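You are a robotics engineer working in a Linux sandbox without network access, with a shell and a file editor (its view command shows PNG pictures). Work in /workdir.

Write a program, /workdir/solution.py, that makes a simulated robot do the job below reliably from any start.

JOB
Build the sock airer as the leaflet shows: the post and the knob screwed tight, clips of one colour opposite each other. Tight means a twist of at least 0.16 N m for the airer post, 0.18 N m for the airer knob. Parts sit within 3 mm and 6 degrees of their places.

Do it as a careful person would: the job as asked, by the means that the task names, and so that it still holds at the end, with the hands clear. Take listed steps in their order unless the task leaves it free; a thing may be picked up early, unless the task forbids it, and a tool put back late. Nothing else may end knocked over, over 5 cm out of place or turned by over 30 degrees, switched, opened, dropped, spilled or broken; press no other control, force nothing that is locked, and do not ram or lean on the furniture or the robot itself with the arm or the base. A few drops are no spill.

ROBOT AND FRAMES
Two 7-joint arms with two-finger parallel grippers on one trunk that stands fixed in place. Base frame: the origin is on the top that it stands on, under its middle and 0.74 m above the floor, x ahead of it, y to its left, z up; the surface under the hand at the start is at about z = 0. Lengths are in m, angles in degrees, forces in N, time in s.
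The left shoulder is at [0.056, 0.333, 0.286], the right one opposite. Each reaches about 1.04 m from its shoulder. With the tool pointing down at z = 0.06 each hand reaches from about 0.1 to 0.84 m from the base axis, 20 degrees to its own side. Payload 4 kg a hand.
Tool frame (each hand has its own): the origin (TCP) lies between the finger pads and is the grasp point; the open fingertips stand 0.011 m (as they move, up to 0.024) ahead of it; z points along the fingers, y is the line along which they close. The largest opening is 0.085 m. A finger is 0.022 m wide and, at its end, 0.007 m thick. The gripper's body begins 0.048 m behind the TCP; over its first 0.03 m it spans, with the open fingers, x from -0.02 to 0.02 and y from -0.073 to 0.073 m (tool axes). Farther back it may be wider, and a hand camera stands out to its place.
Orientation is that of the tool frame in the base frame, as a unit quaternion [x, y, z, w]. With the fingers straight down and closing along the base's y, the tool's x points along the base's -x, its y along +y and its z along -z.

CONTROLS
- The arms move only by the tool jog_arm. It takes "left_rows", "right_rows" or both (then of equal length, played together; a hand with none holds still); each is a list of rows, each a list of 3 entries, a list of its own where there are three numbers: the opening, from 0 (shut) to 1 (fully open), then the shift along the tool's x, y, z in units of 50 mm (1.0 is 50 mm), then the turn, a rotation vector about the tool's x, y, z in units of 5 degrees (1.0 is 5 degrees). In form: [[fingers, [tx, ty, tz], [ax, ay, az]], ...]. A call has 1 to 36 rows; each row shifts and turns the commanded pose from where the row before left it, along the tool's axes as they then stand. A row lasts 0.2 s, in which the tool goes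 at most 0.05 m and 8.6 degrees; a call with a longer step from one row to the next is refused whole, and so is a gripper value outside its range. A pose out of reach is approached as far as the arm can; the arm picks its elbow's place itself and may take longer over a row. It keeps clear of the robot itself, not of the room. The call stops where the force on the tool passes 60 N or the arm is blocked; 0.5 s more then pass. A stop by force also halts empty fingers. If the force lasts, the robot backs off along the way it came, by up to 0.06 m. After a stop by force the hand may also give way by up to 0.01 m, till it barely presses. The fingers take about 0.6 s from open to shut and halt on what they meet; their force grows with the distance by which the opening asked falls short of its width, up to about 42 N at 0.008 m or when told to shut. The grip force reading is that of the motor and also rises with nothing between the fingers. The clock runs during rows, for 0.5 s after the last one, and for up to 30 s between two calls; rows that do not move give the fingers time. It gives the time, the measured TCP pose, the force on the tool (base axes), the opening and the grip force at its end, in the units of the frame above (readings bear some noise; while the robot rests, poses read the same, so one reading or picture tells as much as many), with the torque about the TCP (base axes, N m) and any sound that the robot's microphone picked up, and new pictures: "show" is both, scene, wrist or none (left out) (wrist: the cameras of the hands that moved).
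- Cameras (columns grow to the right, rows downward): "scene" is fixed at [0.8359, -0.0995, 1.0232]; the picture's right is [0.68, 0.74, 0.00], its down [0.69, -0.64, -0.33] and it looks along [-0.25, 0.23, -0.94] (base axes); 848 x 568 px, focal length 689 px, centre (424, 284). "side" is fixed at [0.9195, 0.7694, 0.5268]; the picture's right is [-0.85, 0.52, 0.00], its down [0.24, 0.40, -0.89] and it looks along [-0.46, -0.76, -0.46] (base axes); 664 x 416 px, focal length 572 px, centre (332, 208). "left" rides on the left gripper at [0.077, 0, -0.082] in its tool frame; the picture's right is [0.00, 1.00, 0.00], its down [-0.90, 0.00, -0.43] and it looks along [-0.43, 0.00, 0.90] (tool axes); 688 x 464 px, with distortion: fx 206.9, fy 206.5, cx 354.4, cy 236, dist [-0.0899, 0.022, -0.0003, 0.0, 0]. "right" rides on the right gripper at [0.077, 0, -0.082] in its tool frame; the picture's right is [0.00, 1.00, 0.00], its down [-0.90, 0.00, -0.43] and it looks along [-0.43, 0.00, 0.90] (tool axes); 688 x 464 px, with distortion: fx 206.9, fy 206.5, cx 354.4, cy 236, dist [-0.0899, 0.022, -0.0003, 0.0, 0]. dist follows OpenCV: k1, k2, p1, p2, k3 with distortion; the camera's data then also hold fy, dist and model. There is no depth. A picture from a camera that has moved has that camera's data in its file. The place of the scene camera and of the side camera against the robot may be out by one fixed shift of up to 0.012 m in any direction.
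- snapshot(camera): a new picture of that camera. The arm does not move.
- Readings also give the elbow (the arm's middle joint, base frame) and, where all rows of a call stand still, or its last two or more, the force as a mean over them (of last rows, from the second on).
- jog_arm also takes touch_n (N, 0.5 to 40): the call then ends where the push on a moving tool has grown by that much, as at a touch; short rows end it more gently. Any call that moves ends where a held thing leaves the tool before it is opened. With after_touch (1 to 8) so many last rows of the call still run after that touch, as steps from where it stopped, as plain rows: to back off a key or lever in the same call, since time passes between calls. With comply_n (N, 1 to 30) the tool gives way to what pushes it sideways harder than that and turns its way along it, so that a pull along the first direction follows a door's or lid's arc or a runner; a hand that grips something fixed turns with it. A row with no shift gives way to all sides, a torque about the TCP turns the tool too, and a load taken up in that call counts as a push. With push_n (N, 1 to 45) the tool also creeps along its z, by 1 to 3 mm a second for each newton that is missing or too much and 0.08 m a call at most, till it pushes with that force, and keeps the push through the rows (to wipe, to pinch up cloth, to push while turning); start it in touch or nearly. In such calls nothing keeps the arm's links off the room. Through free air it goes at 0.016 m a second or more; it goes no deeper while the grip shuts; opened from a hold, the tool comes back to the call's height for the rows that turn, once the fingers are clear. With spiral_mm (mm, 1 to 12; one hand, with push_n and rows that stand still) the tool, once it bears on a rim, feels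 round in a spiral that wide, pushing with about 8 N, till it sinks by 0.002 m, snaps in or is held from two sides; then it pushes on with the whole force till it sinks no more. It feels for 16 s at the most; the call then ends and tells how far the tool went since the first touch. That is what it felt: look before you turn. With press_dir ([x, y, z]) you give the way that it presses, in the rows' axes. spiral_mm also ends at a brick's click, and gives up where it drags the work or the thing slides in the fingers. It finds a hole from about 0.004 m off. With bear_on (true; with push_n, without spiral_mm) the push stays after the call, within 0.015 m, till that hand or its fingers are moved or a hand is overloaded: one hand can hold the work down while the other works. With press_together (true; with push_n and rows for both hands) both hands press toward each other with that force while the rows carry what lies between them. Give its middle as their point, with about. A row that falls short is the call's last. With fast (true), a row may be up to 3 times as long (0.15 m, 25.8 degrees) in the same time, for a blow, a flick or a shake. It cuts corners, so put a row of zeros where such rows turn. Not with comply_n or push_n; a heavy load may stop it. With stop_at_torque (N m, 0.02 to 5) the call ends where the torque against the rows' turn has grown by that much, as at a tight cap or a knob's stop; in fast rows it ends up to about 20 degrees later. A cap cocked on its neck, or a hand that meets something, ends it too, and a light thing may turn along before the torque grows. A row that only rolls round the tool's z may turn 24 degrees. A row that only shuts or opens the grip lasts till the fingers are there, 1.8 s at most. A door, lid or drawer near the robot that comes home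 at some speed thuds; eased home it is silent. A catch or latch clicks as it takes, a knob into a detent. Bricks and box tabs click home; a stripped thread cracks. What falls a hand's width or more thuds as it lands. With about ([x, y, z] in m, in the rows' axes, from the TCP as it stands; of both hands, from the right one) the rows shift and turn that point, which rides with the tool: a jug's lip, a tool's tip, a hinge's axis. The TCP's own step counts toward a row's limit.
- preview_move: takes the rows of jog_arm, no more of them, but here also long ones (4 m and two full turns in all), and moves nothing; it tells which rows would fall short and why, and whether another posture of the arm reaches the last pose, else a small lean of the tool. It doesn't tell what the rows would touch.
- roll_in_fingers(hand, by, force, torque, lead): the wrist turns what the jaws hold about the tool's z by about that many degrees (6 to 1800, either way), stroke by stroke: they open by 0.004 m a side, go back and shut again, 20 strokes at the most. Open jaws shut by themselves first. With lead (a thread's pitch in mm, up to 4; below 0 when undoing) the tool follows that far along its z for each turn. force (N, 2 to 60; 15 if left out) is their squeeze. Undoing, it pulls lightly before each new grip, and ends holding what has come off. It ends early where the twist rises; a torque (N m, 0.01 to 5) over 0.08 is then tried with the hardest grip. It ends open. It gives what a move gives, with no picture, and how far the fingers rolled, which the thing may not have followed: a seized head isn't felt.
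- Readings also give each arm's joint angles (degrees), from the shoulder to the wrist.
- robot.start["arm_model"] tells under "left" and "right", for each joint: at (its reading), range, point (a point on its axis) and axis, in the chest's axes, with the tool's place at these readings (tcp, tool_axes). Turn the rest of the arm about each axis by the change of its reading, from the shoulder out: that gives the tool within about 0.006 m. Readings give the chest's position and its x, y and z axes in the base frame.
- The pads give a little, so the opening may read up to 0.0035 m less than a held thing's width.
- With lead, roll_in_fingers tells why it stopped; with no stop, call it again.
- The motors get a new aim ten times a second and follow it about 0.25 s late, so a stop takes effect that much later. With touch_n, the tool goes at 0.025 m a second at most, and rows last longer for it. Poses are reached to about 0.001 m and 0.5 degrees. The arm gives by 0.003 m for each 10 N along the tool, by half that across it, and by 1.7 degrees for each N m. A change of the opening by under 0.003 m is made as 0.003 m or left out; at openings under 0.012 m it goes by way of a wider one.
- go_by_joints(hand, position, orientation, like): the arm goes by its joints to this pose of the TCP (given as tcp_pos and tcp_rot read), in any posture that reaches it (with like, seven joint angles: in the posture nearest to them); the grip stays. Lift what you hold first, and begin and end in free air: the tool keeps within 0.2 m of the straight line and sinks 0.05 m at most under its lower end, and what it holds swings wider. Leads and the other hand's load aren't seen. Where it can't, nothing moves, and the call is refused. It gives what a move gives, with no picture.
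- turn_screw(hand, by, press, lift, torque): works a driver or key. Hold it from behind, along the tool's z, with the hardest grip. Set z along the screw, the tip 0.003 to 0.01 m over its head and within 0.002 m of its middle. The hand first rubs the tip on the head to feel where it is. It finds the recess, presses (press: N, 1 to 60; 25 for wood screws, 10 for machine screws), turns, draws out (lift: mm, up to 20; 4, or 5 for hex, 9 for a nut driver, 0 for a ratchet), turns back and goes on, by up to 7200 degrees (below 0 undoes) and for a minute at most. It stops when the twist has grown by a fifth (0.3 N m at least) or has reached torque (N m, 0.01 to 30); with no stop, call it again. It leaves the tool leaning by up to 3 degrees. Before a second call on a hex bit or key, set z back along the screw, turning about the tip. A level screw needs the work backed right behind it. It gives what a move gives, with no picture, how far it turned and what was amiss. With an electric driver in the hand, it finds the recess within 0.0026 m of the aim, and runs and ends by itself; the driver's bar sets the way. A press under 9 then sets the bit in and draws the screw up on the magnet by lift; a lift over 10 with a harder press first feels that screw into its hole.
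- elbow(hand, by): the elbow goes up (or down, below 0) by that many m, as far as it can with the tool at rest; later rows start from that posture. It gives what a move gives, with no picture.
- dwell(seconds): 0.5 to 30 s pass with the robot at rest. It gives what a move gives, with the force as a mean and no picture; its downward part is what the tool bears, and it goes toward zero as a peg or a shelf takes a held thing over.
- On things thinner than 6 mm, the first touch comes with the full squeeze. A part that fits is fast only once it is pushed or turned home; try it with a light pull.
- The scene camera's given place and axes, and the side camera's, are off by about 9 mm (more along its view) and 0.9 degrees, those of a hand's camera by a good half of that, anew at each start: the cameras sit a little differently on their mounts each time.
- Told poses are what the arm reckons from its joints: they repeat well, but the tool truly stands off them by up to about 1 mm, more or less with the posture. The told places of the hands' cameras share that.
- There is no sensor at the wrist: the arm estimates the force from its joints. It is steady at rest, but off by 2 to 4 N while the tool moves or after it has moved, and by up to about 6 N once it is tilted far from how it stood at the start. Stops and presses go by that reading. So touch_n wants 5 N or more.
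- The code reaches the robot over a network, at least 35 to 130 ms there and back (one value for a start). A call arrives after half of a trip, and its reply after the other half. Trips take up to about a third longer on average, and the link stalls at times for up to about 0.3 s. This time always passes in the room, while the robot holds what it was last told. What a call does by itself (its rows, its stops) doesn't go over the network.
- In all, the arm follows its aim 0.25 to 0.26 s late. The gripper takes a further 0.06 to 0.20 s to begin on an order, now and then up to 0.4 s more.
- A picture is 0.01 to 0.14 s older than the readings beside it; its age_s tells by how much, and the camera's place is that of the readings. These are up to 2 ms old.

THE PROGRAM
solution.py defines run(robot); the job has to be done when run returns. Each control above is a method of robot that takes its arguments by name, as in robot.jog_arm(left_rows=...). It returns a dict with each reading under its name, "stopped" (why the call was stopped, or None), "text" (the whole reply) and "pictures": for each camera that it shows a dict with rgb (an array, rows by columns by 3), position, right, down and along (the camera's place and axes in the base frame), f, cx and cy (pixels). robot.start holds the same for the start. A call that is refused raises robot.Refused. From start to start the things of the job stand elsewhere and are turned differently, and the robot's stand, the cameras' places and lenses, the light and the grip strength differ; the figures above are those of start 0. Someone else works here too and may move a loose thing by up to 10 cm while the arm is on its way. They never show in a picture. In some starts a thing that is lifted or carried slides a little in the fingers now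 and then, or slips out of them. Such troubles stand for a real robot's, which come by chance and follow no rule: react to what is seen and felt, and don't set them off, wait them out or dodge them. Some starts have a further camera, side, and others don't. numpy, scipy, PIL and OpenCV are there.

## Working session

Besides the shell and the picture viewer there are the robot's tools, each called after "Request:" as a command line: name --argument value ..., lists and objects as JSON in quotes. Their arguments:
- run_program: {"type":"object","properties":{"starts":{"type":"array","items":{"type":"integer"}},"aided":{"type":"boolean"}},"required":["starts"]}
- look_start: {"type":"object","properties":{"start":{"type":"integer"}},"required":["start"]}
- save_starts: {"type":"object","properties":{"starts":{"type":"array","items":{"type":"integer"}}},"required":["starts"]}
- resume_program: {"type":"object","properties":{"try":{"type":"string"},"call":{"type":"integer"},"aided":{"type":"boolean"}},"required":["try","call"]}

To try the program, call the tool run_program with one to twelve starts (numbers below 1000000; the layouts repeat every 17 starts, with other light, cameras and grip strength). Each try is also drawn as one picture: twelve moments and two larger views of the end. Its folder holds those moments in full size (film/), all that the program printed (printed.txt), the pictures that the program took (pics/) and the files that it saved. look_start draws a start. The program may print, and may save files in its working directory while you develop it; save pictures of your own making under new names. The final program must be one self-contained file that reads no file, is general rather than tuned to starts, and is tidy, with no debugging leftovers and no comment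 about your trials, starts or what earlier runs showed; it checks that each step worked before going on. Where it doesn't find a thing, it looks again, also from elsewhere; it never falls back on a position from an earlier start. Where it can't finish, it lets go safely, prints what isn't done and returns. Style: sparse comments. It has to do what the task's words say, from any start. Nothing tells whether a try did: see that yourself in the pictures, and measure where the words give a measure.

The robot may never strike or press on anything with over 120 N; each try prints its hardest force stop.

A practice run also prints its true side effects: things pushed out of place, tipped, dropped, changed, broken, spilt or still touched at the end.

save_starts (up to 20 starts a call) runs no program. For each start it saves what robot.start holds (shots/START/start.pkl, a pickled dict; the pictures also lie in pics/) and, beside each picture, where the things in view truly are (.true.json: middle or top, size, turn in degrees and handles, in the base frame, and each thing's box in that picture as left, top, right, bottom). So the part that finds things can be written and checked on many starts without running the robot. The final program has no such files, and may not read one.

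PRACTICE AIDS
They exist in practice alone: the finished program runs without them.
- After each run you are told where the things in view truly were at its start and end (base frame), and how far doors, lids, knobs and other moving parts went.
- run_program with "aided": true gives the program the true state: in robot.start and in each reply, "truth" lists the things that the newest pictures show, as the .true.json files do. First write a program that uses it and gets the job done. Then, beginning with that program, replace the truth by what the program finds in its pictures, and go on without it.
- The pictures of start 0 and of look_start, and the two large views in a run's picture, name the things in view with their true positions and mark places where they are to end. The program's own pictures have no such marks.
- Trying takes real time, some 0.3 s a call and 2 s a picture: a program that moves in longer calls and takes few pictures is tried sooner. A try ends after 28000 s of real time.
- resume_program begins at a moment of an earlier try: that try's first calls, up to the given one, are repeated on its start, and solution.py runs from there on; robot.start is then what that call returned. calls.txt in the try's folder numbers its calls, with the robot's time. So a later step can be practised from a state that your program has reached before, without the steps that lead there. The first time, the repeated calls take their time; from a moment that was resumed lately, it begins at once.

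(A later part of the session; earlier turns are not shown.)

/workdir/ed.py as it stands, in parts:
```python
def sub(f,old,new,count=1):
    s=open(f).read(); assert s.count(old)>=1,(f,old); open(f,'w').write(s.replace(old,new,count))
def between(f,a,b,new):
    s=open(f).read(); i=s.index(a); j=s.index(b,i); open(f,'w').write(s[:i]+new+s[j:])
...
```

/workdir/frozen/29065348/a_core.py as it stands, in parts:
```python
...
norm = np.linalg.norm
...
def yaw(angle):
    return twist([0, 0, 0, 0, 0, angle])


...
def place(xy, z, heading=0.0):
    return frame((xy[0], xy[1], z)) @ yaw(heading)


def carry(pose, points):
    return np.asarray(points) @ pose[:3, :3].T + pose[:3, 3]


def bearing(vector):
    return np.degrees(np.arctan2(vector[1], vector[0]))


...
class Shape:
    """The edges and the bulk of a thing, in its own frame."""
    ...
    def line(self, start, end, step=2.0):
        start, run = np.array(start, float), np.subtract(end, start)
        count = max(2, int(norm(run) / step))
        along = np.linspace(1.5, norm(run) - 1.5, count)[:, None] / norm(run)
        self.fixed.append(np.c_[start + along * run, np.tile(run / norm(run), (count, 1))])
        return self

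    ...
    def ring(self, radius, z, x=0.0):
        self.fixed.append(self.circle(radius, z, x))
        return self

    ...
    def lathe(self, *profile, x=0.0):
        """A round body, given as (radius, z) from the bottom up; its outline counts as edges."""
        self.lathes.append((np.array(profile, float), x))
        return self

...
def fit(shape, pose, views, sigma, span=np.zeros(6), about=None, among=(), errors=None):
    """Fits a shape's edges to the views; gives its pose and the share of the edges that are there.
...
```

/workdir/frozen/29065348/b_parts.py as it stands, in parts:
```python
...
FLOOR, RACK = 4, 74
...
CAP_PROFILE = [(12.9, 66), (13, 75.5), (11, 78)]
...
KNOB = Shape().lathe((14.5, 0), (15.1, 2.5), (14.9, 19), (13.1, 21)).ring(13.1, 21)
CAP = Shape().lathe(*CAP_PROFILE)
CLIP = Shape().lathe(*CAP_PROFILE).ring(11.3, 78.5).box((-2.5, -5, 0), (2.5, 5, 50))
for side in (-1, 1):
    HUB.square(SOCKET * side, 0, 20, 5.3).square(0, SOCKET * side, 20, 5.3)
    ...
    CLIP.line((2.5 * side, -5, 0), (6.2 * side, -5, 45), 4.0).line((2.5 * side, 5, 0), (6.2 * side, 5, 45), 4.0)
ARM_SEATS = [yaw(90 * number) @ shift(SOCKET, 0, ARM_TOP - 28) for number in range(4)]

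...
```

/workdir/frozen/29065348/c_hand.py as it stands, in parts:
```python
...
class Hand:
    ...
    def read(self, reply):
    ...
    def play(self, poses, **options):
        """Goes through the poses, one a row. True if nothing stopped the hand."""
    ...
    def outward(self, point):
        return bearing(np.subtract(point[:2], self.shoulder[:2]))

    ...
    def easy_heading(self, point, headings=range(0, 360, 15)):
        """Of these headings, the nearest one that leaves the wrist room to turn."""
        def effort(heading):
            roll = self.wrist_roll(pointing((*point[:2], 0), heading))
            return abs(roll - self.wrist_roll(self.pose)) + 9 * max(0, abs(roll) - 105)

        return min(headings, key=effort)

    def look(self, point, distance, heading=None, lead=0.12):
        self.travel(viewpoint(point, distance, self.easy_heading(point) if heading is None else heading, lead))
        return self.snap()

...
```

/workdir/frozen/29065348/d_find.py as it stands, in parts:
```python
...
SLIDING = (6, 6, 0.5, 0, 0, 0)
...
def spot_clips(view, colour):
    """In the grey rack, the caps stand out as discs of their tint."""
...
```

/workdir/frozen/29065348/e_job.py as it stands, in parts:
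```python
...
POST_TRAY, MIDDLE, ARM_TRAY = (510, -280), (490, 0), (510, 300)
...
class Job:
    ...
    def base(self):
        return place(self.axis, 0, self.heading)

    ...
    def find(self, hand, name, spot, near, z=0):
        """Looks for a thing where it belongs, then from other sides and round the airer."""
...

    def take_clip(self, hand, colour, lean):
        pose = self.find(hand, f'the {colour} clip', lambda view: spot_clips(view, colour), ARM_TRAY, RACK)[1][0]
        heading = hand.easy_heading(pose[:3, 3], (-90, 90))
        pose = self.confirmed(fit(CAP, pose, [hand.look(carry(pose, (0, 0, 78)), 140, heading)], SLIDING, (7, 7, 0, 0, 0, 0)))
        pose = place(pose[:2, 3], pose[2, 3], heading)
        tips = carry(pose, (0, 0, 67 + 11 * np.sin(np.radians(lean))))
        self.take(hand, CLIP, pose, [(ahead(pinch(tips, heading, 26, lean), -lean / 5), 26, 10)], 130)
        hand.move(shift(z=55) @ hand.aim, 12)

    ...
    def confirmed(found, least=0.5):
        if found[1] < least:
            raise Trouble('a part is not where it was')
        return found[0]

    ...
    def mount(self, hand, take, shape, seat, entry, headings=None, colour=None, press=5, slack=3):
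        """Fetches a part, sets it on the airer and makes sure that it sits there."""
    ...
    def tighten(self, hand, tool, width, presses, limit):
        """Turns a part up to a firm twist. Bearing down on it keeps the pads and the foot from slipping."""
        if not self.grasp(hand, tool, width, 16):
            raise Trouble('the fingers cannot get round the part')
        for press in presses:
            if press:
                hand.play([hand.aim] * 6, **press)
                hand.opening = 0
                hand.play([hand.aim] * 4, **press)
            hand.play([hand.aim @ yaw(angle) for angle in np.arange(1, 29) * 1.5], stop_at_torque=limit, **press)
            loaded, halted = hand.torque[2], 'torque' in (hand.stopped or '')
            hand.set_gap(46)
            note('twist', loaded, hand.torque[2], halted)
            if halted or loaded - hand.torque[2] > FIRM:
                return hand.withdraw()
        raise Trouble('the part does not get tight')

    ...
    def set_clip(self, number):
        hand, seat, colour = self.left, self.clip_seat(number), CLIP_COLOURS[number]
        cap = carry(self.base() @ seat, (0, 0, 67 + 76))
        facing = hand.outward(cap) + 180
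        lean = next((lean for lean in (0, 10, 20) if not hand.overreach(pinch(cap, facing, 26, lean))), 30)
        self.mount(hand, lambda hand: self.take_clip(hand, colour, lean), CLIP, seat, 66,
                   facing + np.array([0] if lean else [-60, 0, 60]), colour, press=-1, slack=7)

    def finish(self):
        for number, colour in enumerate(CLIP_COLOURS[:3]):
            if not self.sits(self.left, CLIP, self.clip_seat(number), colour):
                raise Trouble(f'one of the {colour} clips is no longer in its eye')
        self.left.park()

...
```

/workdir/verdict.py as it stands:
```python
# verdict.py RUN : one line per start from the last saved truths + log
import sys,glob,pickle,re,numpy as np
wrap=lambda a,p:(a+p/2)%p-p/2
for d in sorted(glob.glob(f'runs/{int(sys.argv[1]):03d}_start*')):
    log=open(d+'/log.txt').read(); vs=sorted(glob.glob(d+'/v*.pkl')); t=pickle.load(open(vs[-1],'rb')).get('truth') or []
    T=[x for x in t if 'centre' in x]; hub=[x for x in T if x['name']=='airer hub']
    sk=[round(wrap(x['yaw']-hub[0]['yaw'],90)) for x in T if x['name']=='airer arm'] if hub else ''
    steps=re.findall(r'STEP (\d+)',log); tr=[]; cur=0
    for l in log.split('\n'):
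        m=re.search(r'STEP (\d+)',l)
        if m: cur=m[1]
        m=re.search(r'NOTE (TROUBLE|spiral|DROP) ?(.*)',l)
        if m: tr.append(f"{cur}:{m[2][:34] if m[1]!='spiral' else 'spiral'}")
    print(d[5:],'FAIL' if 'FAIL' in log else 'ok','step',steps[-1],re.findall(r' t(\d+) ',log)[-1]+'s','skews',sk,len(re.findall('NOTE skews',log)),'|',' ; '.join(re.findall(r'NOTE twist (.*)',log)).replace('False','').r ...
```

```bash
cd /workdir; python3 - <<'E'
from ed import *
sub(B,"CAP = Shape().lathe(*CAP_PROFILE)\n","CAP = Shape().lathe(*CAP_PROFILE)\nRAIL = Shape()  # the stretch of the rack on both sides of a clip\n")
sub(B,"ARM_SEATS = [","    RAIL.line((-70, 21.7 * side, 66), (70, 21.7 * side, 66)).ring(10, 66, 56 * side).ring(11.3, 78.5, 56 * side)\nARM_SEATS = [")
between(E,"    def take_clip(","        tips = carry(pose",'''    def take_clip(self, hand, colour, lean, turn):
        """Takes a clip with the hand turned so far from the peg, which hangs square to the rack."""
        pose = self.find(hand, f'the {colour} clip', lambda view: spot_clips(view, colour), ARM_TRAY, RACK)[1][0]
        view = hand.look(carry(pose, (0, 0, 78)), 140, hand.easy_heading(pose[:3, 3], (-90, 90)))
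        pose = self.confirmed(fit(CAP, pose, [view], SLIDING, (7, 7, 0, 0, 0, 0)))
        rail = self.confirmed(fit(RAIL, pose, [view], (0.5, 0.5, 0, 0, 0, 90), (0, 0, 0, 0, 0, 90)), 0.15)
        heading = hand.easy_heading(pose[:3, 3], bearing(rail[:2, 1]) + turn + np.array([0, 180]))
        pose = place(pose[:2, 3], pose[2, 3], heading - turn)
''')
between(E,"        self.mount(hand, lambda hand: self.take_clip(","    def finish(",'''        turn = facing - bearing((self.base() @ seat)[:2, 0])
        self.mount(hand, lambda hand: self.take_clip(hand, colour, lean, turn), CLIP, seat, 66, None, colour, press=-1, slack=7)

''')
between(E,"            if press:\n","            hand.play([hand.aim @ yaw(angle)",'''            if press:  # aimed a little inward, since the arm yields outward under a push
                way = (carry(yaw(hand.outward(self.axis)), (-0.17, 0, -0.985)) @ hand.pose[:3, :3]).tolist()
                hand.play([hand.aim] * 6, press_dir=way, **press)
                hand.opening = 0
                hand.play([hand.aim] * 4, press_dir=way, **press)
''')
s=open('verdict.py').read()
s=s.replace("    steps=re","""    arms=[x for x in T if x['name']=='airer arm']; eye=lambda a:1000*np.array(a['centre'][:2])+38.5*np.array([np.cos(np.radians(a['yaw'])),np.sin(np.radians(a['yaw']))])
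    near=lambda c:min(arms,key=lambda a:np.linalg.norm(eye(a)-1000*np.array(c['centre'][:2])))
    cl=[(round(wrap(c['yaw']-near(c)['yaw'],180)),round(np.linalg.norm(eye(near(c))-1000*np.array(c['centre'][:2])),1)) for c in T if 'clip' in c['name']] if arms else []
    sk=f"{sk} clips {[c[0] for c in cl]} off {max([c[1] for c in cl]+[0])}"
    steps=re""")
open('verdict.py','w').write(s)
E
sed -i 's/^/ /;s/^ //' src/e_job.py; python3 verdict.py 37 | cut -c1-170; ./stub.sh
```

```text
037_start102 ok step 20 1085s skews [0, 0, 0, 0] clips [-29, 76, -12, 58] off 0.8 2 | 41.99 0.48 0.11  ; 41.73 0.49 0.06  | []
037_start103 ok step 20 1129s skews [0, -2, -1, 0] clips [-24, 78, -10, 61] off 0.9 2 | 12.39 0.01 0.17 T ; 41.67 0.81 0.18  | ['8:spiral', '10:a part is not where it was
037_start104 ok step 20 1123s skews [0, 0, 0, -1] clips [-20, 84, -5, 68] off 1.2 2 | 37.96 -0.02 0.07 T ; 42.06 0.34 -0.10  | ['11:spiral']
037_start105 ok step 20 1167s skews [-1, -6, -1, -3] clips [-4, -84, 11, 83] off 1.1 2 | 15.67 0.17 0.29 T ; 42.05 0.46 0.02  | ['1:the part has left the right hand']
037_start106 ok step 20 1202s skews [0, 1, -1, -1] clips [-10, 84, -4, 74] off 1.1 4 | 22.48 -0.14 -0.09 T ; 41.86 0.44 0.02  | []
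037_start107 ok step 20 1126s skews [-3, -1, 0, 0] clips [-7, 81, -20, 67] off 1.1 2 | 42.20 0.34 0.05  ; 42.14 0.50 -0.02  | []
037_start108 ok step 20 1112s skews [0, 0, -1, -1] clips [-1, 84, -20, 68] off 1.3 2 | 42.01 0.28 0.04  ; 0.36 -0.18 -0.05 T ; 41.70 0.53 0.08  | ['8:spiral']
037_start109 ok step 20 1103s skews [-2, -2, -1, -2] clips [-30, 73, -15, 58] off 0.8 2 | 41.93 0.30 -0.04  ; 41.82 0.80 0.01  | ['7:a part is not where it was']
037_start110 ok step 20 1108s skews [0, -1, -1, 0] clips [-36, 67, -21, 52] off 1.0 2 | 42.10 0.43 0.07  ; 41.67 0.76 0.18  | []
037_start111 ok step 20 1142s skews [0, -1, -1, 0] clips [-34, 78, -9, 61] off 1.2 2 | 41.93 0.45 0.04  ; 31.94 0.50 0.07 T | []
037_start112 ok step 20 1084s skews [-2, -1, 0, -1] clips [-10, -87, 0, 78] off 1.0 2 | 31.82 -0.14 0.04 T ; 41.84 0.50 -0.05  | []
037_start113 ok step 20 1089s skews [-1, 0, 0, 0] clips [38, -39, -8, 60] off 1.3 2 | 42.25 0.23 0.05  ; 2.20 -0.09 -0.04 T ; 41.59 0.57 0.01  | []
```

Request:
run_program --starts '[115,116,117,118,119,120,121,122,123,126,127,128]' --aided true

```text
start 115: the program ran to its end; ended at 1154 s after 622 calls; force stops 0; side effects: none; picture: runs/040_start115/film.png
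truly, at the start (base frame, m): airer foot middle [0.528, -0.095, 0.021], turned 163.0 degrees; airer hub middle [0.499, -0.369, 0.014], turned -84.0 degrees; airer arm middle [0.621, 0.138, 0.07], turned 99.0 degrees; orange sock clip middle [0.606, 0.238, 0.047], turned 99.0 degrees; airer arm middle [0.566, 0.13, 0.07], turned 99.0 degrees; blue sock clip middle [0.495, 0.222, 0.047], turned 99.0 degrees; airer arm middle [0.511, 0.121, 0.07], turned 99.0 degrees; orange sock clip middle [0.551, 0.23, 0.047], turned 99.0 degrees; airer arm middle [0.455, 0.113, 0.07], turned 99.0 degrees; blue sock clip middle [0.44, 0.213, 0.047], turned 99.0 degrees; lock disc middle [0.586, -0.329, 0.009], turned 98.0 degrees; airer post middle [0.554, -0.462, 0.019], turned 3.0 degrees; airer knob middle [0.6, -0.428, 0.023], turned 98.0 degrees; airer arm tray middle [0.532, 0.166, 0.037], turned 99.0 degrees; airer post tray middle [0.534, -0.388, 0.009], turned 98.0 degrees; sock airer leaflet middle [0.223, 0.0, 0.133], turned 93.0 degrees
truly, at the end (base frame, m): airer foot middle [0.528, -0.095, 0.021], turned 163.0 degrees; airer hub middle [0.528, -0.095, 0.128], turned -85.0 degrees; airer arm middle [0.463, -0.101, 0.134], turned -174.0 degrees; orange sock clip middle [0.537, -0.198, 0.121], turned 94.0 degrees; airer arm middle [0.534, -0.159, 0.134], turned -85.0 degrees; blue sock clip middle [0.63, -0.084, 0.121], turned -174.0 degrees; airer arm middle [0.522, -0.03, 0.134], turned 95.0 degrees; orange sock clip middle [0.519, 0.009, 0.121], turned 94.0 degrees; airer arm middle [0.592, -0.088, 0.134], turned 5.0 degrees; blue sock clip middle [0.424, -0.105, 0.121], turned 5.0 degrees; lock disc middle [0.527, -0.094, 0.153], turned 111.0 degrees; airer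 post middle [0.528, -0.095, 0.1], turned -69.0 degrees; airer knob middle [0.528, -0.095, 0.177], turned 113.0 degrees; airer post tray middle [0.534, -0.388, 0.009], turned 98.0 degrees; blue pyjama top middle [0.496, 0.679, 0.035], its own corners (two of the hem, then the upper outer ends) [[0.472, 0.739, 0.001], [0.519, 0.688, 0.001], [0.485, 0.573, 0.001], [0.457, 0.654, 0.001]], the middle of its top edge [0.474, 0.663, 0.077], 17% lying open; airer arm tray middle [0.532, 0.166, 0.037], turned 99.0 degrees

[622 t1154 p120]     jog_arm l 2  [450.6

start 116: the program ran to its end; ended at 1162 s after 640 calls; force stops 0; side effects: none; picture: runs/040_start116/film.png
truly, at the start (base frame, m): airer foot middle [0.474, -0.12, 0.021], turned 176.0 degrees; airer hub middle [0.464, -0.325, 0.014], turned 90.0 degrees; airer arm middle [0.62, 0.141, 0.07], turned 96.0 degrees; orange sock clip middle [0.609, 0.242, 0.047], turned 96.0 degrees; airer arm middle [0.565, 0.135, 0.07], turned 96.0 degrees; blue sock clip middle [0.498, 0.229, 0.047], turned 96.0 degrees; airer arm middle [0.509, 0.129, 0.07], turned 96.0 degrees; orange sock clip middle [0.553, 0.236, 0.047], turned 96.0 degrees; airer arm middle [0.453, 0.123, 0.07], turned 96.0 degrees; blue sock clip middle [0.442, 0.223, 0.047], turned 96.0 degrees; lock disc middle [0.559, -0.325, 0.009], turned -30.0 degrees; airer post middle [0.481, -0.43, 0.019], turned 11.0 degrees; airer knob middle [0.583, -0.439, 0.019], turned 82.0 degrees; airer arm tray middle [0.532, 0.173, 0.037], turned 96.0 degrees; sock airer leaflet middle [0.232, -0.061, 0.133], turned 100.0 degrees; airer post tray middle [0.524, -0.375, 0.009], turned 90.0 degrees
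truly, at the end (base frame, m): airer foot middle [0.474, -0.12, 0.021], turned 176.0 degrees; airer hub middle [0.474, -0.121, 0.128], turned 87.0 degrees; airer arm middle [0.41, -0.117, 0.134], turned 177.0 degrees; orange sock clip middle [0.469, -0.224, 0.121], turned 88.0 degrees; airer arm middle [0.471, -0.185, 0.134], turned -93.0 degrees; blue sock clip middle [0.577, -0.127, 0.121], turned 174.0 degrees; airer arm middle [0.478, -0.056, 0.134], turned 87.0 degrees; orange sock clip middle [0.48, -0.018, 0.121], turned 86.0 degrees; airer arm middle [0.539, -0.124, 0.134], turned -4.0 degrees; blue sock clip middle [0.371, -0.115, 0.121], turned -2.0 degrees; lock disc middle [0.474, -0.12, 0.153], turned -31.0 degrees; airer post middle [0.474, -0.12, 0.1], turned -70.0 degrees; airer knob middle [0.474, -0.12, 0.177], turned -68.0 degrees; airer post tray middle [0.524, -0.375, 0.009], turned 90.0 degrees; blue pyjama top middle [0.496, 0.679, 0.035], its own corners (two of the hem, then the upper outer ends) [[0.472, 0.739, 0.001], [0.519, 0.688, 0.001], [0.485, 0.573, 0.001], [0.457, 0.654, 0.001]], the middle of its top edge [0.474, 0.663, 0.077], 17% lying open; airer arm tray middle [0.532, 0.173, 0.037], turned 96.0 degrees
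[310 t547 p64] NOTE TROUBLE an arm is nowhere to be seen
[640 t1162 p126]     jog_arm l 16  [449.

start 117: the program ran to its end; ended at 1120 s after 627 calls; force stops 0; side effects: none; picture: runs/040_start117/film.png
truly, at the start (base frame, m): airer foot middle [0.441, 0.117, 0.021], turned 54.0 degrees; airer hub middle [0.401, -0.16, 0.014], turned -11.0 degrees; airer arm middle [0.566, 0.33, 0.07], turned 84.0 degrees; orange sock clip middle [0.577, 0.431, 0.047], turned 84.0 degrees; airer arm middle [0.51, 0.336, 0.07], turned 84.0 degrees; blue sock clip middle [0.465, 0.443, 0.047], turned 84.0 degrees; airer arm middle [0.455, 0.342, 0.07], turned 84.0 degrees; orange sock clip middle [0.521, 0.437, 0.047], turned 84.0 degrees; airer arm middle [0.399, 0.348, 0.07], turned 84.0 degrees; blue sock clip middle [0.41, 0.448, 0.047], turned 84.0 degrees; lock disc middle [0.504, -0.135, 0.009], turned -107.0 degrees; airer post middle [0.475, -0.2, 0.019], turned -136.0 degrees; airer knob middle [0.534, -0.225, 0.023], turned 90.0 degrees; sock airer leaflet middle [0.175, 0.02, 0.133], turned 95.0 degrees; airer arm tray middle [0.487, 0.38, 0.037], turned 84.0 degrees; airer post tray middle [0.474, -0.175, 0.009], turned 90.0 degrees
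truly, at the end (base frame, m): airer foot middle [0.442, 0.117, 0.021], turned 51.0 degrees; airer hub middle [0.443, 0.116, 0.128], turned 19.0 degrees; airer arm middle [0.463, 0.055, 0.134], turned -71.0 degrees; orange sock clip middle [0.476, 0.02, 0.121], turned -71.0 degrees; airer arm middle [0.381, 0.097, 0.134], turned -163.0 degrees; blue sock clip middle [0.54, 0.149, 0.121], turned 17.0 degrees; airer arm middle [0.422, 0.178, 0.134], turned 108.0 degrees; orange sock clip middle [0.409, 0.215, 0.121], turned 106.0 degrees; airer arm middle [0.504, 0.137, 0.134], turned 18.0 degrees; blue sock clip middle [0.343, 0.085, 0.121], turned 17.0 degrees; lock disc middle [0.442, 0.116, 0.153], turned -50.0 degrees; airer post middle [0.442, 0.117, 0.1], turned -138.0 degrees; airer knob middle [0.442, 0.117, 0.177], turned 98.0 degrees; airer arm tray middle [0.487, 0.38, 0.037], turned 84.0 degrees; airer post tray middle [0.474, -0.175, 0.009], turned 90.0 degrees
[51 t68 p12] NOTE TROUBLE the part has left the right hand
[627 t1120 p121]     jog_arm l 11  [449.

start 118: the program ran to its end; ended at 1177 s after 613 calls; force stops 0; side effects: none; picture: runs/040_start118/film.png
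truly, at the start (base frame, m): airer foot middle [0.49, 0.07, 0.021], turned -45.0 degrees; airer hub middle [0.445, -0.15, 0.014], turned 41.0 degrees; airer arm middle [0.603, 0.318, 0.07], turned 87.0 degrees; orange sock clip middle [0.608, 0.419, 0.047], turned 87.0 degrees; airer arm middle [0.547, 0.321, 0.07], turned 87.0 degrees; blue sock clip middle [0.496, 0.425, 0.047], turned 87.0 degrees; airer arm middle [0.491, 0.324, 0.07], turned 87.0 degrees; orange sock clip middle [0.552, 0.422, 0.047], turned 87.0 degrees; airer arm middle [0.435, 0.327, 0.07], turned 87.0 degrees; blue sock clip middle [0.44, 0.428, 0.047], turned 87.0 degrees; lock disc middle [0.584, -0.125, 0.009], turned 90.0 degrees; airer post middle [0.472, -0.244, 0.019], turned 4.0 degrees; airer knob middle [0.579, -0.212, 0.019], turned -101.0 degrees; airer arm tray middle [0.521, 0.364, 0.037], turned 87.0 degrees; airer post tray middle [0.524, -0.175, 0.009], turned 90.0 degrees; thread tape reel middle [0.138, -0.457, 0.023], turned 90.0 degrees
truly, at the end (base frame, m): airer foot middle [0.49, 0.07, 0.021], turned -48.0 degrees; airer hub middle [0.49, 0.07, 0.128], turned 104.0 degrees; airer arm middle [0.505, 0.007, 0.134], turned -76.0 degrees; orange sock clip middle [0.467, 0.171, 0.121], turned 102.0 degrees; airer arm middle [0.427, 0.055, 0.134], turned -166.0 degrees; blue sock clip middle [0.591, 0.094, 0.121], turned 12.0 degrees; airer arm middle [0.475, 0.133, 0.134], turned 103.0 degrees; orange sock clip middle [0.515, -0.03, 0.121], turned -76.0 degrees; airer arm middle [0.553, 0.085, 0.134], turned 14.0 degrees; blue sock clip middle [0.389, 0.045, 0.121], turned 14.0 degrees; lock disc middle [0.49, 0.069, 0.153], turned 88.0 degrees; airer post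 middle [0.49, 0.07, 0.1], turned -79.0 degrees; airer knob middle [0.49, 0.07, 0.177], turned -111.0 degrees; airer arm tray middle [0.521, 0.364, 0.037], turned 87.0 degrees; thread tape reel middle [0.138, -0.457, 0.023], turned 90.0 degrees; thread tape reel middle [0.14, -0.46, 0.008], turned 90.0 degrees

[613 t1177 p120]     jog_arm l 13  [450.

start 119: the program ran to its end; ended at 1105 s after 600 calls; force stops 0; side effects: none; picture: runs/040_start119/film.png
truly, at the start (base frame, m): airer foot middle [0.487, 0.071, 0.021], turned 154.0 degrees; airer hub middle [0.474, -0.193, 0.014], turned -112.0 degrees; airer arm middle [0.599, 0.263, 0.07], turned 86.0 degrees; orange sock clip middle [0.607, 0.364, 0.047], turned 86.0 degrees; airer arm middle [0.543, 0.267, 0.07], turned 86.0 degrees; blue sock clip middle [0.495, 0.372, 0.047], turned 86.0 degrees; airer arm middle [0.488, 0.271, 0.07], turned 86.0 degrees; orange sock clip middle [0.551, 0.368, 0.047], turned 86.0 degrees; airer arm middle [0.432, 0.275, 0.07], turned 86.0 degrees; blue sock clip middle [0.439, 0.376, 0.047], turned 86.0 degrees; lock disc middle [0.584, -0.175, 0.009], turned 90.0 degrees; airer post middle [0.521, -0.313, 0.019], turned 11.0 degrees; airer knob middle [0.584, -0.275, 0.023], turned 90.0 degrees; sock airer leaflet middle [0.223, -0.043, 0.133], turned 94.0 degrees; airer arm tray middle [0.518, 0.31, 0.037], turned 86.0 degrees; airer post tray middle [0.524, -0.225, 0.009], turned 90.0 degrees
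truly, at the end (base frame, m): airer foot middle [0.486, 0.071, 0.021], turned 153.0 degrees; airer hub middle [0.487, 0.072, 0.128], turned -73.0 degrees; airer arm middle [0.506, 0.01, 0.134], turned -73.0 degrees; orange sock clip middle [0.517, -0.027, 0.121], turned -73.0 degrees; airer arm middle [0.425, 0.053, 0.134], turned -164.0 degrees; blue sock clip middle [0.585, 0.102, 0.121], turned 17.0 degrees; airer arm middle [0.468, 0.134, 0.134], turned 107.0 degrees; orange sock clip middle [0.456, 0.171, 0.121], turned 106.0 degrees; airer arm middle [0.549, 0.091, 0.134], turned 17.0 degrees; blue sock clip middle [0.387, 0.042, 0.121], turned 16.0 degrees; lock disc middle [0.486, 0.071, 0.153], turned 97.0 degrees; airer post middle [0.486, 0.071, 0.1], turned -74.0 degrees; airer knob middle [0.486, 0.071, 0.177], turned 97.0 degrees; airer arm tray middle [0.518, 0.31, 0.037], turned 86.0 degrees; airer post tray middle [0.524, -0.225, 0.009], turned 90.0 degrees; thread tape reel middle [0.138, -0.507, 0.023], turned 90.0 degrees

[600 t1105 p116]     jog_arm l 13  [452.

start 120: the program ran to its end; ended at 1196 s after 618 calls; force stops 0; side effects: none; picture: runs/040_start120/film.png
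truly, at the start (base frame, m): airer foot middle [0.462, -0.037, 0.021], turned -161.0 degrees; airer hub middle [0.467, -0.299, 0.014], turned 88.0 degrees; airer arm middle [0.605, 0.177, 0.07], turned 89.0 degrees; orange sock clip middle [0.607, 0.278, 0.047], turned 89.0 degrees; airer arm middle [0.549, 0.178, 0.07], turned 89.0 degrees; blue sock clip middle [0.495, 0.28, 0.047], turned 89.0 degrees; airer arm middle [0.493, 0.179, 0.07], turned 89.0 degrees; orange sock clip middle [0.551, 0.279, 0.047], turned 89.0 degrees; airer arm middle [0.437, 0.18, 0.07], turned 89.0 degrees; blue sock clip middle [0.439, 0.281, 0.047], turned 89.0 degrees; lock disc middle [0.555, -0.305, 0.009], turned 65.0 degrees; airer post middle [0.476, -0.433, 0.019], turned -20.0 degrees; airer knob middle [0.593, -0.373, 0.019], turned -122.0 degrees; airer arm tray middle [0.522, 0.219, 0.037], turned 89.0 degrees; sock airer leaflet middle [0.214, 0.023, 0.133], turned 95.0 degrees; airer post tray middle [0.525, -0.351, 0.009], turned 88.0 degrees
truly, at the end (base frame, m): airer foot middle [0.464, -0.037, 0.021], turned -160.0 degrees; airer hub middle [0.464, -0.038, 0.128], turned 94.0 degrees; airer arm middle [0.4, -0.042, 0.134], turned -176.0 degrees; orange sock clip middle [0.471, -0.141, 0.121], turned 95.0 degrees; airer arm middle [0.469, -0.102, 0.134], turned -86.0 degrees; blue sock clip middle [0.566, -0.032, 0.121], turned 1.0 degrees; airer arm middle [0.461, 0.027, 0.134], turned 92.0 degrees; orange sock clip middle [0.459, 0.066, 0.121], turned 90.0 degrees; airer arm middle [0.528, -0.033, 0.134], turned 3.0 degrees; blue sock clip middle [0.36, -0.044, 0.121], turned 4.0 degrees; lock disc middle [0.464, -0.037, 0.153], turned 137.0 degrees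; airer post middle [0.464, -0.037, 0.1], turned -83.0 degrees; airer knob middle [0.464, -0.037, 0.177], turned -111.0 degrees; airer post tray middle [0.525, -0.351, 0.009], turned 88.0 degrees; blue pyjama top middle [0.496, 0.729, 0.035], its own corners (two of the hem, then the upper outer ends) [[0.472, 0.789, 0.001], [0.519, 0.738, 0.001], [0.485, 0.623, 0.001], [0.457, 0.704, 0.001]], the middle of its top edge [0.474, 0.713, 0.077], 17% lying open; airer arm tray middle [0.523, 0.219, 0.037], turned 89.0 degrees

[618 t1196 p120]     jog_arm l 14  [452.

start 121: the program ran to its end; ended at 1101 s after 601 calls; force stops 0; side effects: none; picture: runs/040_start121/film.png
truly, at the start (base frame, m): airer foot middle [0.461, -0.013, 0.021], turned -174.0 degrees; airer hub middle [0.414, -0.225, 0.014], turned 90.0 degrees; airer arm middle [0.562, 0.24, 0.07], turned 91.0 degrees; orange sock clip middle [0.561, 0.341, 0.047], turned 91.0 degrees; airer arm middle [0.506, 0.239, 0.07], turned 91.0 degrees; blue sock clip middle [0.449, 0.34, 0.047], turned 91.0 degrees; airer arm middle [0.45, 0.239, 0.07], turned 91.0 degrees; orange sock clip middle [0.505, 0.341, 0.047], turned 91.0 degrees; airer arm middle [0.394, 0.238, 0.07], turned 91.0 degrees; blue sock clip middle [0.393, 0.34, 0.047], turned 91.0 degrees; lock disc middle [0.534, -0.225, 0.009], turned 90.0 degrees; airer post middle [0.485, -0.284, 0.019], turned 110.0 degrees; airer knob middle [0.534, -0.325, 0.023], turned 90.0 degrees; airer arm tray middle [0.477, 0.281, 0.037], turned 91.0 degrees; airer post tray middle [0.474, -0.275, 0.009], turned 90.0 degrees; sock airer leaflet middle [0.2, 0.005, 0.133], turned 82.0 degrees
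truly, at the end (base frame, m): airer foot middle [0.459, -0.013, 0.021], turned 176.0 degrees; airer hub middle [0.46, -0.013, 0.128], turned 94.0 degrees; airer arm middle [0.465, -0.078, 0.134], turned -85.0 degrees; orange sock clip middle [0.469, -0.116, 0.121], turned 96.0 degrees; airer arm middle [0.395, -0.018, 0.134], turned -176.0 degrees; blue sock clip middle [0.563, -0.006, 0.121], turned 2.0 degrees; airer arm middle [0.456, 0.051, 0.134], turned 94.0 degrees; orange sock clip middle [0.453, 0.09, 0.121], turned 92.0 degrees; airer arm middle [0.524, -0.008, 0.134], turned 4.0 degrees; blue sock clip middle [0.356, -0.02, 0.121], turned 4.0 degrees; lock disc middle [0.46, -0.014, 0.153], turned 117.0 degrees; airer post middle [0.459, -0.013, 0.1], turned -79.0 degrees; airer knob middle [0.459, -0.013, 0.177], turned 101.0 degrees; airer arm tray middle [0.478, 0.281, 0.037], turned 91.0 degrees; airer post tray middle [0.474, -0.273, 0.009], turned 90.0 degrees; blue pyjama top middle [0.446, 0.779, 0.035], its own corners (two of the hem, then the upper outer ends) [[0.422, 0.839, 0.001], [0.469, 0.788, 0.001], [0.435, 0.673, 0.001], [0.407, 0.754, 0.001]], the middle of its top edge [0.424, 0.763, 0.077], 17% lying open

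[601 t1101 p116]     jog_arm l 14  [450.

start 122: the program ran to its end; ended at 1119 s after 616 calls; force stops 0; side effects: none; picture: runs/040_start122/film.png
truly, at the start (base frame, m): airer foot middle [0.469, -0.014, 0.021], turned -152.0 degrees; airer hub middle [0.467, -0.287, 0.014], turned 117.0 degrees; airer arm middle [0.608, 0.184, 0.07], turned 90.0 degrees; orange sock clip middle [0.608, 0.285, 0.047], turned 90.0 degrees; airer arm middle [0.552, 0.184, 0.07], turned 90.0 degrees; blue sock clip middle [0.496, 0.285, 0.047], turned 90.0 degrees; airer arm middle [0.496, 0.184, 0.07], turned 90.0 degrees; orange sock clip middle [0.552, 0.285, 0.047], turned 90.0 degrees; airer arm middle [0.44, 0.184, 0.07], turned 90.0 degrees; blue sock clip middle [0.44, 0.285, 0.047], turned 90.0 degrees; lock disc middle [0.597, -0.267, 0.009], turned 175.0 degrees; airer post middle [0.48, -0.404, 0.019], turned 156.0 degrees; airer knob middle [0.595, -0.35, 0.019], turned -124.0 degrees; airer arm tray middle [0.524, 0.225, 0.037], turned 90.0 degrees; sock airer leaflet middle [0.216, 0.008, 0.133], turned 83.0 degrees; airer post tray middle [0.526, -0.326, 0.009], turned 83.0 degrees
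truly, at the end (base frame, m): airer foot middle [0.467, -0.014, 0.021], turned -157.0 degrees; airer hub middle [0.467, -0.014, 0.128], turned -176.0 degrees; airer arm middle [0.403, -0.018, 0.134], turned -176.0 degrees; orange sock clip middle [0.475, -0.117, 0.121], turned 96.0 degrees; airer arm middle [0.472, -0.078, 0.134], turned -86.0 degrees; blue sock clip middle [0.569, -0.007, 0.121], turned 3.0 degrees; airer arm middle [0.464, 0.051, 0.134], turned 93.0 degrees; orange sock clip middle [0.462, 0.09, 0.121], turned 93.0 degrees; airer arm middle [0.532, -0.009, 0.134], turned 4.0 degrees; blue sock clip middle [0.364, -0.021, 0.121], turned 5.0 degrees; lock disc middle [0.466, -0.014, 0.153], turned -123.0 degrees; airer post middle [0.467, -0.014, 0.1], turned -85.0 degrees; airer knob middle [0.467, -0.014, 0.177], turned -113.0 degrees; airer post tray middle [0.526, -0.326, 0.009], turned 83.0 degrees; blue pyjama top middle [0.496, 0.729, 0.035], its own corners (two of the hem, then the upper outer ends) [[0.472, 0.789, 0.001], [0.519, 0.738, 0.001], [0.485, 0.623, 0.001], [0.457, 0.704, 0.001]], the middle of its top edge [0.475, 0.713, 0.077], 17% lying open; airer arm tray middle [0.523, 0.225, 0.037], turned 90.0 degrees

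[616 t1119 p120]     jog_arm l 13  [451.

start 123: the program ran to its end; ended at 1292 s after 722 calls; force stops 4, the hardest at 85 N; side effects: sa knob is still touched; picture: runs/040_start123/film.png
truly, at the start (base frame, m): airer foot middle [0.528, 0.013, 0.021], turned 95.0 degrees; airer hub middle [0.489, -0.175, 0.014], turned -7.0 degrees; airer arm middle [0.613, 0.271, 0.07], turned 92.0 degrees; orange sock clip middle [0.609, 0.373, 0.047], turned 92.0 degrees; airer arm middle [0.557, 0.269, 0.07], turned 92.0 degrees; blue sock clip middle [0.498, 0.369, 0.047], turned 92.0 degrees; airer arm middle [0.501, 0.267, 0.07], turned 92.0 degrees; orange sock clip middle [0.554, 0.371, 0.047], turned 92.0 degrees; airer arm middle [0.445, 0.265, 0.07], turned 92.0 degrees; blue sock clip middle [0.442, 0.367, 0.047], turned 92.0 degrees; lock disc middle [0.596, -0.185, 0.009], turned 94.0 degrees; airer post middle [0.541, -0.32, 0.019], turned 7.0 degrees; airer knob middle [0.602, -0.285, 0.023], turned 94.0 degrees; airer arm tray middle [0.528, 0.31, 0.037], turned 92.0 degrees; sock airer leaflet middle [0.219, -0.047, 0.133], turned 99.0 degrees; airer post tray middle [0.539, -0.238, 0.009], turned 94.0 degrees
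truly, at the end (base frame, m): airer foot middle [0.526, 0.012, 0.021], turned 93.0 degrees; airer hub middle [0.527, 0.012, 0.128], turned 12.0 degrees; airer arm middle [0.54, -0.052, 0.134], turned -78.0 degrees; orange sock clip middle [0.662, 0.035, 0.01], turned -35.0 degrees; airer arm middle [0.464, -0.002, 0.134], turned -168.0 degrees; blue sock clip middle [0.628, 0.033, 0.121], turned 12.0 degrees; airer arm middle [0.514, 0.075, 0.134], turned 102.0 degrees; orange sock clip middle [0.506, 0.112, 0.121], turned 100.0 degrees; airer arm middle [0.591, 0.025, 0.134], turned 12.0 degrees; blue sock clip middle [0.427, -0.01, 0.121], turned 13.0 degrees; lock disc middle [0.526, 0.012, 0.153], turned 71.0 degrees; airer post middle [0.527, 0.012, 0.1], turned -62.0 degrees; airer knob middle [0.527, 0.012, 0.177], turned 99.0 degrees; airer post tray middle [0.539, -0.239, 0.009], turned 94.0 degrees; airer arm tray middle [0.527, 0.31, 0.037], turned 92.0 degrees; sock airer leaflet middle [0.219, -0.047, 0.133], turned 99.0 degrees
[569 t1051 p107] NOTE TROUBLE the part has left the left hand
[601 t1101 p115] NOTE TROUBLE the left hand was stopped: stopped in row 4 (left hand): the force on the tool passed its limit at 84 N (the readings are from after the stop); the commanded pose is now the measured one
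[633 t1150 p123] NOTE TROUBLE the left hand was stopped: stopped in row 2 (left hand): the force on the tool passed its limit at 85 N (the readings are from after the stop); the commanded pose is now the measured one
[664 t1207 p131] NOTE TROUBLE the left hand was stopped: stopped in row 4 (left hand): the force on the tool passed its limit at 81 N (the readings are from after the stop); the commanded pose is now the measured one
[693 t1247 p139] NOTE TROUBLE the orange clip is nowhere to be seen
[722 t1292 p147] NOTE TROUBLE the left hand was stopped: stopped in row 4 (left hand): the force on the tool passed its limit at 84 N (the readings are from after the stop); the commanded pose is now the measured one
[722 t1292 p147] FAIL Trouble('the left hand was stopped: stopped in row 4 (left hand): the force on the tool passed its limit at 84 N (the readings are from after the stop); the commanded pose is now the measured one') ['File "/workdir/dev.py", line 73, in main', '29065832/e_job.py", line 506, in persist', '9065832/e_job.py", line 476, in set_clip', 'n/29065832/e_job.py", line 329, in mount', '9065832/e_job.py", line 476, in <lambda>', '065832/e_job.py", line 231, in take_clip', 'n/29065832/c_han
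[722 t1292 p147] FAIL Trouble('the left

start 126: the program ran to its end; ended at 1127 s after 616 calls; force stops 0; side effects: none; picture: runs/040_start126/film.png
truly, at the start (base frame, m): airer foot middle [0.488, 0.015, 0.021], turned 64.0 degrees; airer hub middle [0.481, -0.253, 0.014], turned 66.0 degrees; airer arm middle [0.593, 0.223, 0.07], turned 80.0 degrees; orange sock clip middle [0.61, 0.323, 0.047], turned 80.0 degrees; airer arm middle [0.538, 0.233, 0.07], turned 80.0 degrees; blue sock clip middle [0.5, 0.342, 0.047], turned 80.0 degrees; airer arm middle [0.483, 0.242, 0.07], turned 80.0 degrees; orange sock clip middle [0.555, 0.332, 0.047], turned 80.0 degrees; airer arm middle [0.428, 0.251, 0.07], turned 80.0 degrees; blue sock clip middle [0.445, 0.351, 0.047], turned 80.0 degrees; lock disc middle [0.597, -0.243, 0.009], turned 96.0 degrees; airer post middle [0.449, -0.325, 0.076], turned 90.0 degrees; airer knob middle [0.577, -0.301, 0.019], turned 101.0 degrees; airer arm tray middle [0.518, 0.278, 0.037], turned 80.0 degrees; sock airer leaflet middle [0.205, -0.011, 0.133], turned 78.0 degrees; airer post tray middle [0.524, -0.275, 0.009], turned 90.0 degrees
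truly, at the end (base frame, m): airer foot middle [0.487, 0.015, 0.021], turned 62.0 degrees; airer hub middle [0.488, 0.015, 0.128], turned 97.0 degrees; airer arm middle [0.496, -0.049, 0.134], turned -82.0 degrees; orange sock clip middle [0.501, -0.087, 0.121], turned 98.0 degrees; airer arm middle [0.423, 0.007, 0.134], turned -173.0 degrees; blue sock clip middle [0.589, 0.028, 0.121], turned 5.0 degrees; airer arm middle [0.48, 0.079, 0.134], turned 97.0 degrees; orange sock clip middle [0.476, 0.118, 0.121], turned 100.0 degrees; airer arm middle [0.552, 0.023, 0.134], turned 7.0 degrees; blue sock clip middle [0.385, 0.003, 0.121], turned 8.0 degrees; lock disc middle [0.488, 0.015, 0.153], turned 122.0 degrees; airer post middle [0.487, 0.015, 0.1], turned 133.0 degrees; airer knob middle [0.487, 0.014, 0.177], turned -112.0 degrees; airer arm tray middle [0.517, 0.279, 0.037], turned 80.0 degrees; airer post tray middle [0.524, -0.275, 0.009], turned 90.0 degrees; blue pyjama top middle [0.496, 0.779, 0.035], its own corners (two of the hem, then the upper outer ends) [[0.472, 0.839, 0.001], [0.519, 0.788, 0.001], [0.485, 0.673, 0.001], [0.457, 0.754, 0.001]], the middle of its top edge [0.474, 0.763, 0.077], 17% lying open
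[506 t945 p99] NOTE TROUBLE the part does not go in
[616 t1127 p120]     jog_arm l 12  [450.

start 127: the program ran to its end; ended at 1158 s after 602 calls; force stops 0; side effects: none; picture: runs/040_start127/film.png
truly, at the start (base frame, m): airer foot middle [0.477, -0.005, 0.021], turned -97.0 degrees; airer hub middle [0.466, -0.261, 0.014], turned 94.0 degrees; airer arm middle [0.59, 0.219, 0.07], turned 80.0 degrees; orange sock clip middle [0.607, 0.319, 0.047], turned 80.0 degrees; airer arm middle [0.534, 0.229, 0.07], turned 80.0 degrees; blue sock clip middle [0.497, 0.338, 0.047], turned 80.0 degrees; airer arm middle [0.479, 0.239, 0.07], turned 80.0 degrees; orange sock clip middle [0.552, 0.329, 0.047], turned 80.0 degrees; airer arm middle [0.424, 0.248, 0.07], turned 80.0 degrees; blue sock clip middle [0.442, 0.348, 0.047], turned 80.0 degrees; lock disc middle [0.557, -0.243, 0.009], turned 116.0 degrees; airer post middle [0.504, -0.354, 0.019], turned 61.0 degrees; airer knob middle [0.609, -0.305, 0.019], turned 38.0 degrees; airer arm tray middle [0.514, 0.274, 0.037], turned 80.0 degrees; sock airer leaflet middle [0.214, -0.05, 0.133], turned 99.0 degrees; airer post tray middle [0.529, -0.306, 0.009], turned 94.0 degrees
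truly, at the end (base frame, m): airer foot middle [0.477, -0.005, 0.021], turned -97.0 degrees; airer hub middle [0.477, -0.006, 0.128], turned 94.0 degrees; airer arm middle [0.482, -0.07, 0.134], turned -86.0 degrees; orange sock clip middle [0.484, -0.109, 0.121], turned 95.0 degrees; airer arm middle [0.412, -0.01, 0.134], turned -176.0 degrees; blue sock clip middle [0.581, 0.002, 0.121], turned 3.0 degrees; airer arm middle [0.472, 0.059, 0.134], turned 94.0 degrees; orange sock clip middle [0.469, 0.098, 0.121], turned 94.0 degrees; airer arm middle [0.542, -0.001, 0.134], turned 4.0 degrees; blue sock clip middle [0.373, -0.013, 0.121], turned 5.0 degrees; lock disc middle [0.477, -0.006, 0.153], turned 175.0 degrees; airer post middle [0.477, -0.005, 0.1], turned -70.0 degrees; airer knob middle [0.477, -0.005, 0.177], turned -113.0 degrees; airer arm tray middle [0.514, 0.274, 0.037], turned 80.0 degrees; airer post tray middle [0.529, -0.306, 0.009], turned 94.0 degrees; blue pyjama top middle [0.496, 0.779, 0.035], its own corners (two of the hem, then the upper outer ends) [[0.472, 0.839, 0.001], [0.519, 0.788, 0.001], [0.485, 0.673, 0.001], [0.457, 0.754, 0.001]], the middle of its top edge [0.475, 0.763, 0.077], 17% lying open

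[602 t1158 p116]     jog_arm l 13  [448.

start 128: the program ran to its end; ended at 1149 s after 597 calls; force stops 0; side effects: none; picture: runs/040_start128/film.png
truly, at the start (base frame, m): airer foot middle [0.497, -0.007, 0.021], turned -103.0 degrees; airer hub middle [0.491, -0.275, 0.014], turned -162.0 degrees; airer arm middle [0.614, 0.187, 0.07], turned 87.0 degrees; orange sock clip middle [0.619, 0.288, 0.047], turned 87.0 degrees; airer arm middle [0.558, 0.19, 0.07], turned 87.0 degrees; blue sock clip middle [0.507, 0.294, 0.047], turned 87.0 degrees; airer arm middle [0.502, 0.193, 0.07], turned 87.0 degrees; orange sock clip middle [0.563, 0.291, 0.047], turned 87.0 degrees; airer arm middle [0.446, 0.196, 0.07], turned 87.0 degrees; blue sock clip middle [0.452, 0.297, 0.047], turned 87.0 degrees; lock disc middle [0.599, -0.288, 0.009], turned -103.0 degrees; airer post middle [0.501, -0.341, 0.019], turned -18.0 degrees; airer knob middle [0.584, -0.375, 0.023], turned 90.0 degrees; airer arm tray middle [0.532, 0.233, 0.037], turned 87.0 degrees; sock airer leaflet middle [0.266, -0.136, 0.133], turned 90.0 degrees; airer post tray middle [0.524, -0.325, 0.009], turned 90.0 degrees
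truly, at the end (base frame, m): airer foot middle [0.497, -0.007, 0.021], turned -104.0 degrees; airer hub middle [0.497, -0.008, 0.128], turned -171.0 degrees; airer arm middle [0.433, -0.018, 0.134], turned -171.0 degrees; orange sock clip middle [0.514, -0.109, 0.121], turned 99.0 degrees; airer arm middle [0.507, -0.072, 0.134], turned -81.0 degrees; blue sock clip middle [0.599, 0.009, 0.121], turned 8.0 degrees; airer arm middle [0.487, 0.056, 0.134], turned 99.0 degrees; orange sock clip middle [0.48, 0.095, 0.121], turned 98.0 degrees; airer arm middle [0.561, 0.003, 0.134], turned 9.0 degrees; blue sock clip middle [0.395, -0.025, 0.121], turned 10.0 degrees; lock disc middle [0.497, -0.007, 0.153], turned -122.0 degrees; airer post middle [0.497, -0.007, 0.1], turned -71.0 degrees; airer knob middle [0.497, -0.007, 0.177], turned 95.0 degrees; airer post tray middle [0.524, -0.325, 0.009], turned 90.0 degrees; blue pyjama top middle [0.496, 0.729, 0.035], its own corners (two of the hem, then the upper outer ends) [[0.472, 0.789, 0.001], [0.519, 0.738, 0.001], [0.485, 0.623, 0.001], [0.457, 0.704, 0.001]], the middle of its top edge [0.474, 0.713, 0.077], 17% lying open; airer arm tray middle [0.532, 0.233, 0.037], turned 87.0 degrees

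[597 t1149 p113]     jog_arm l 13  [450.
```

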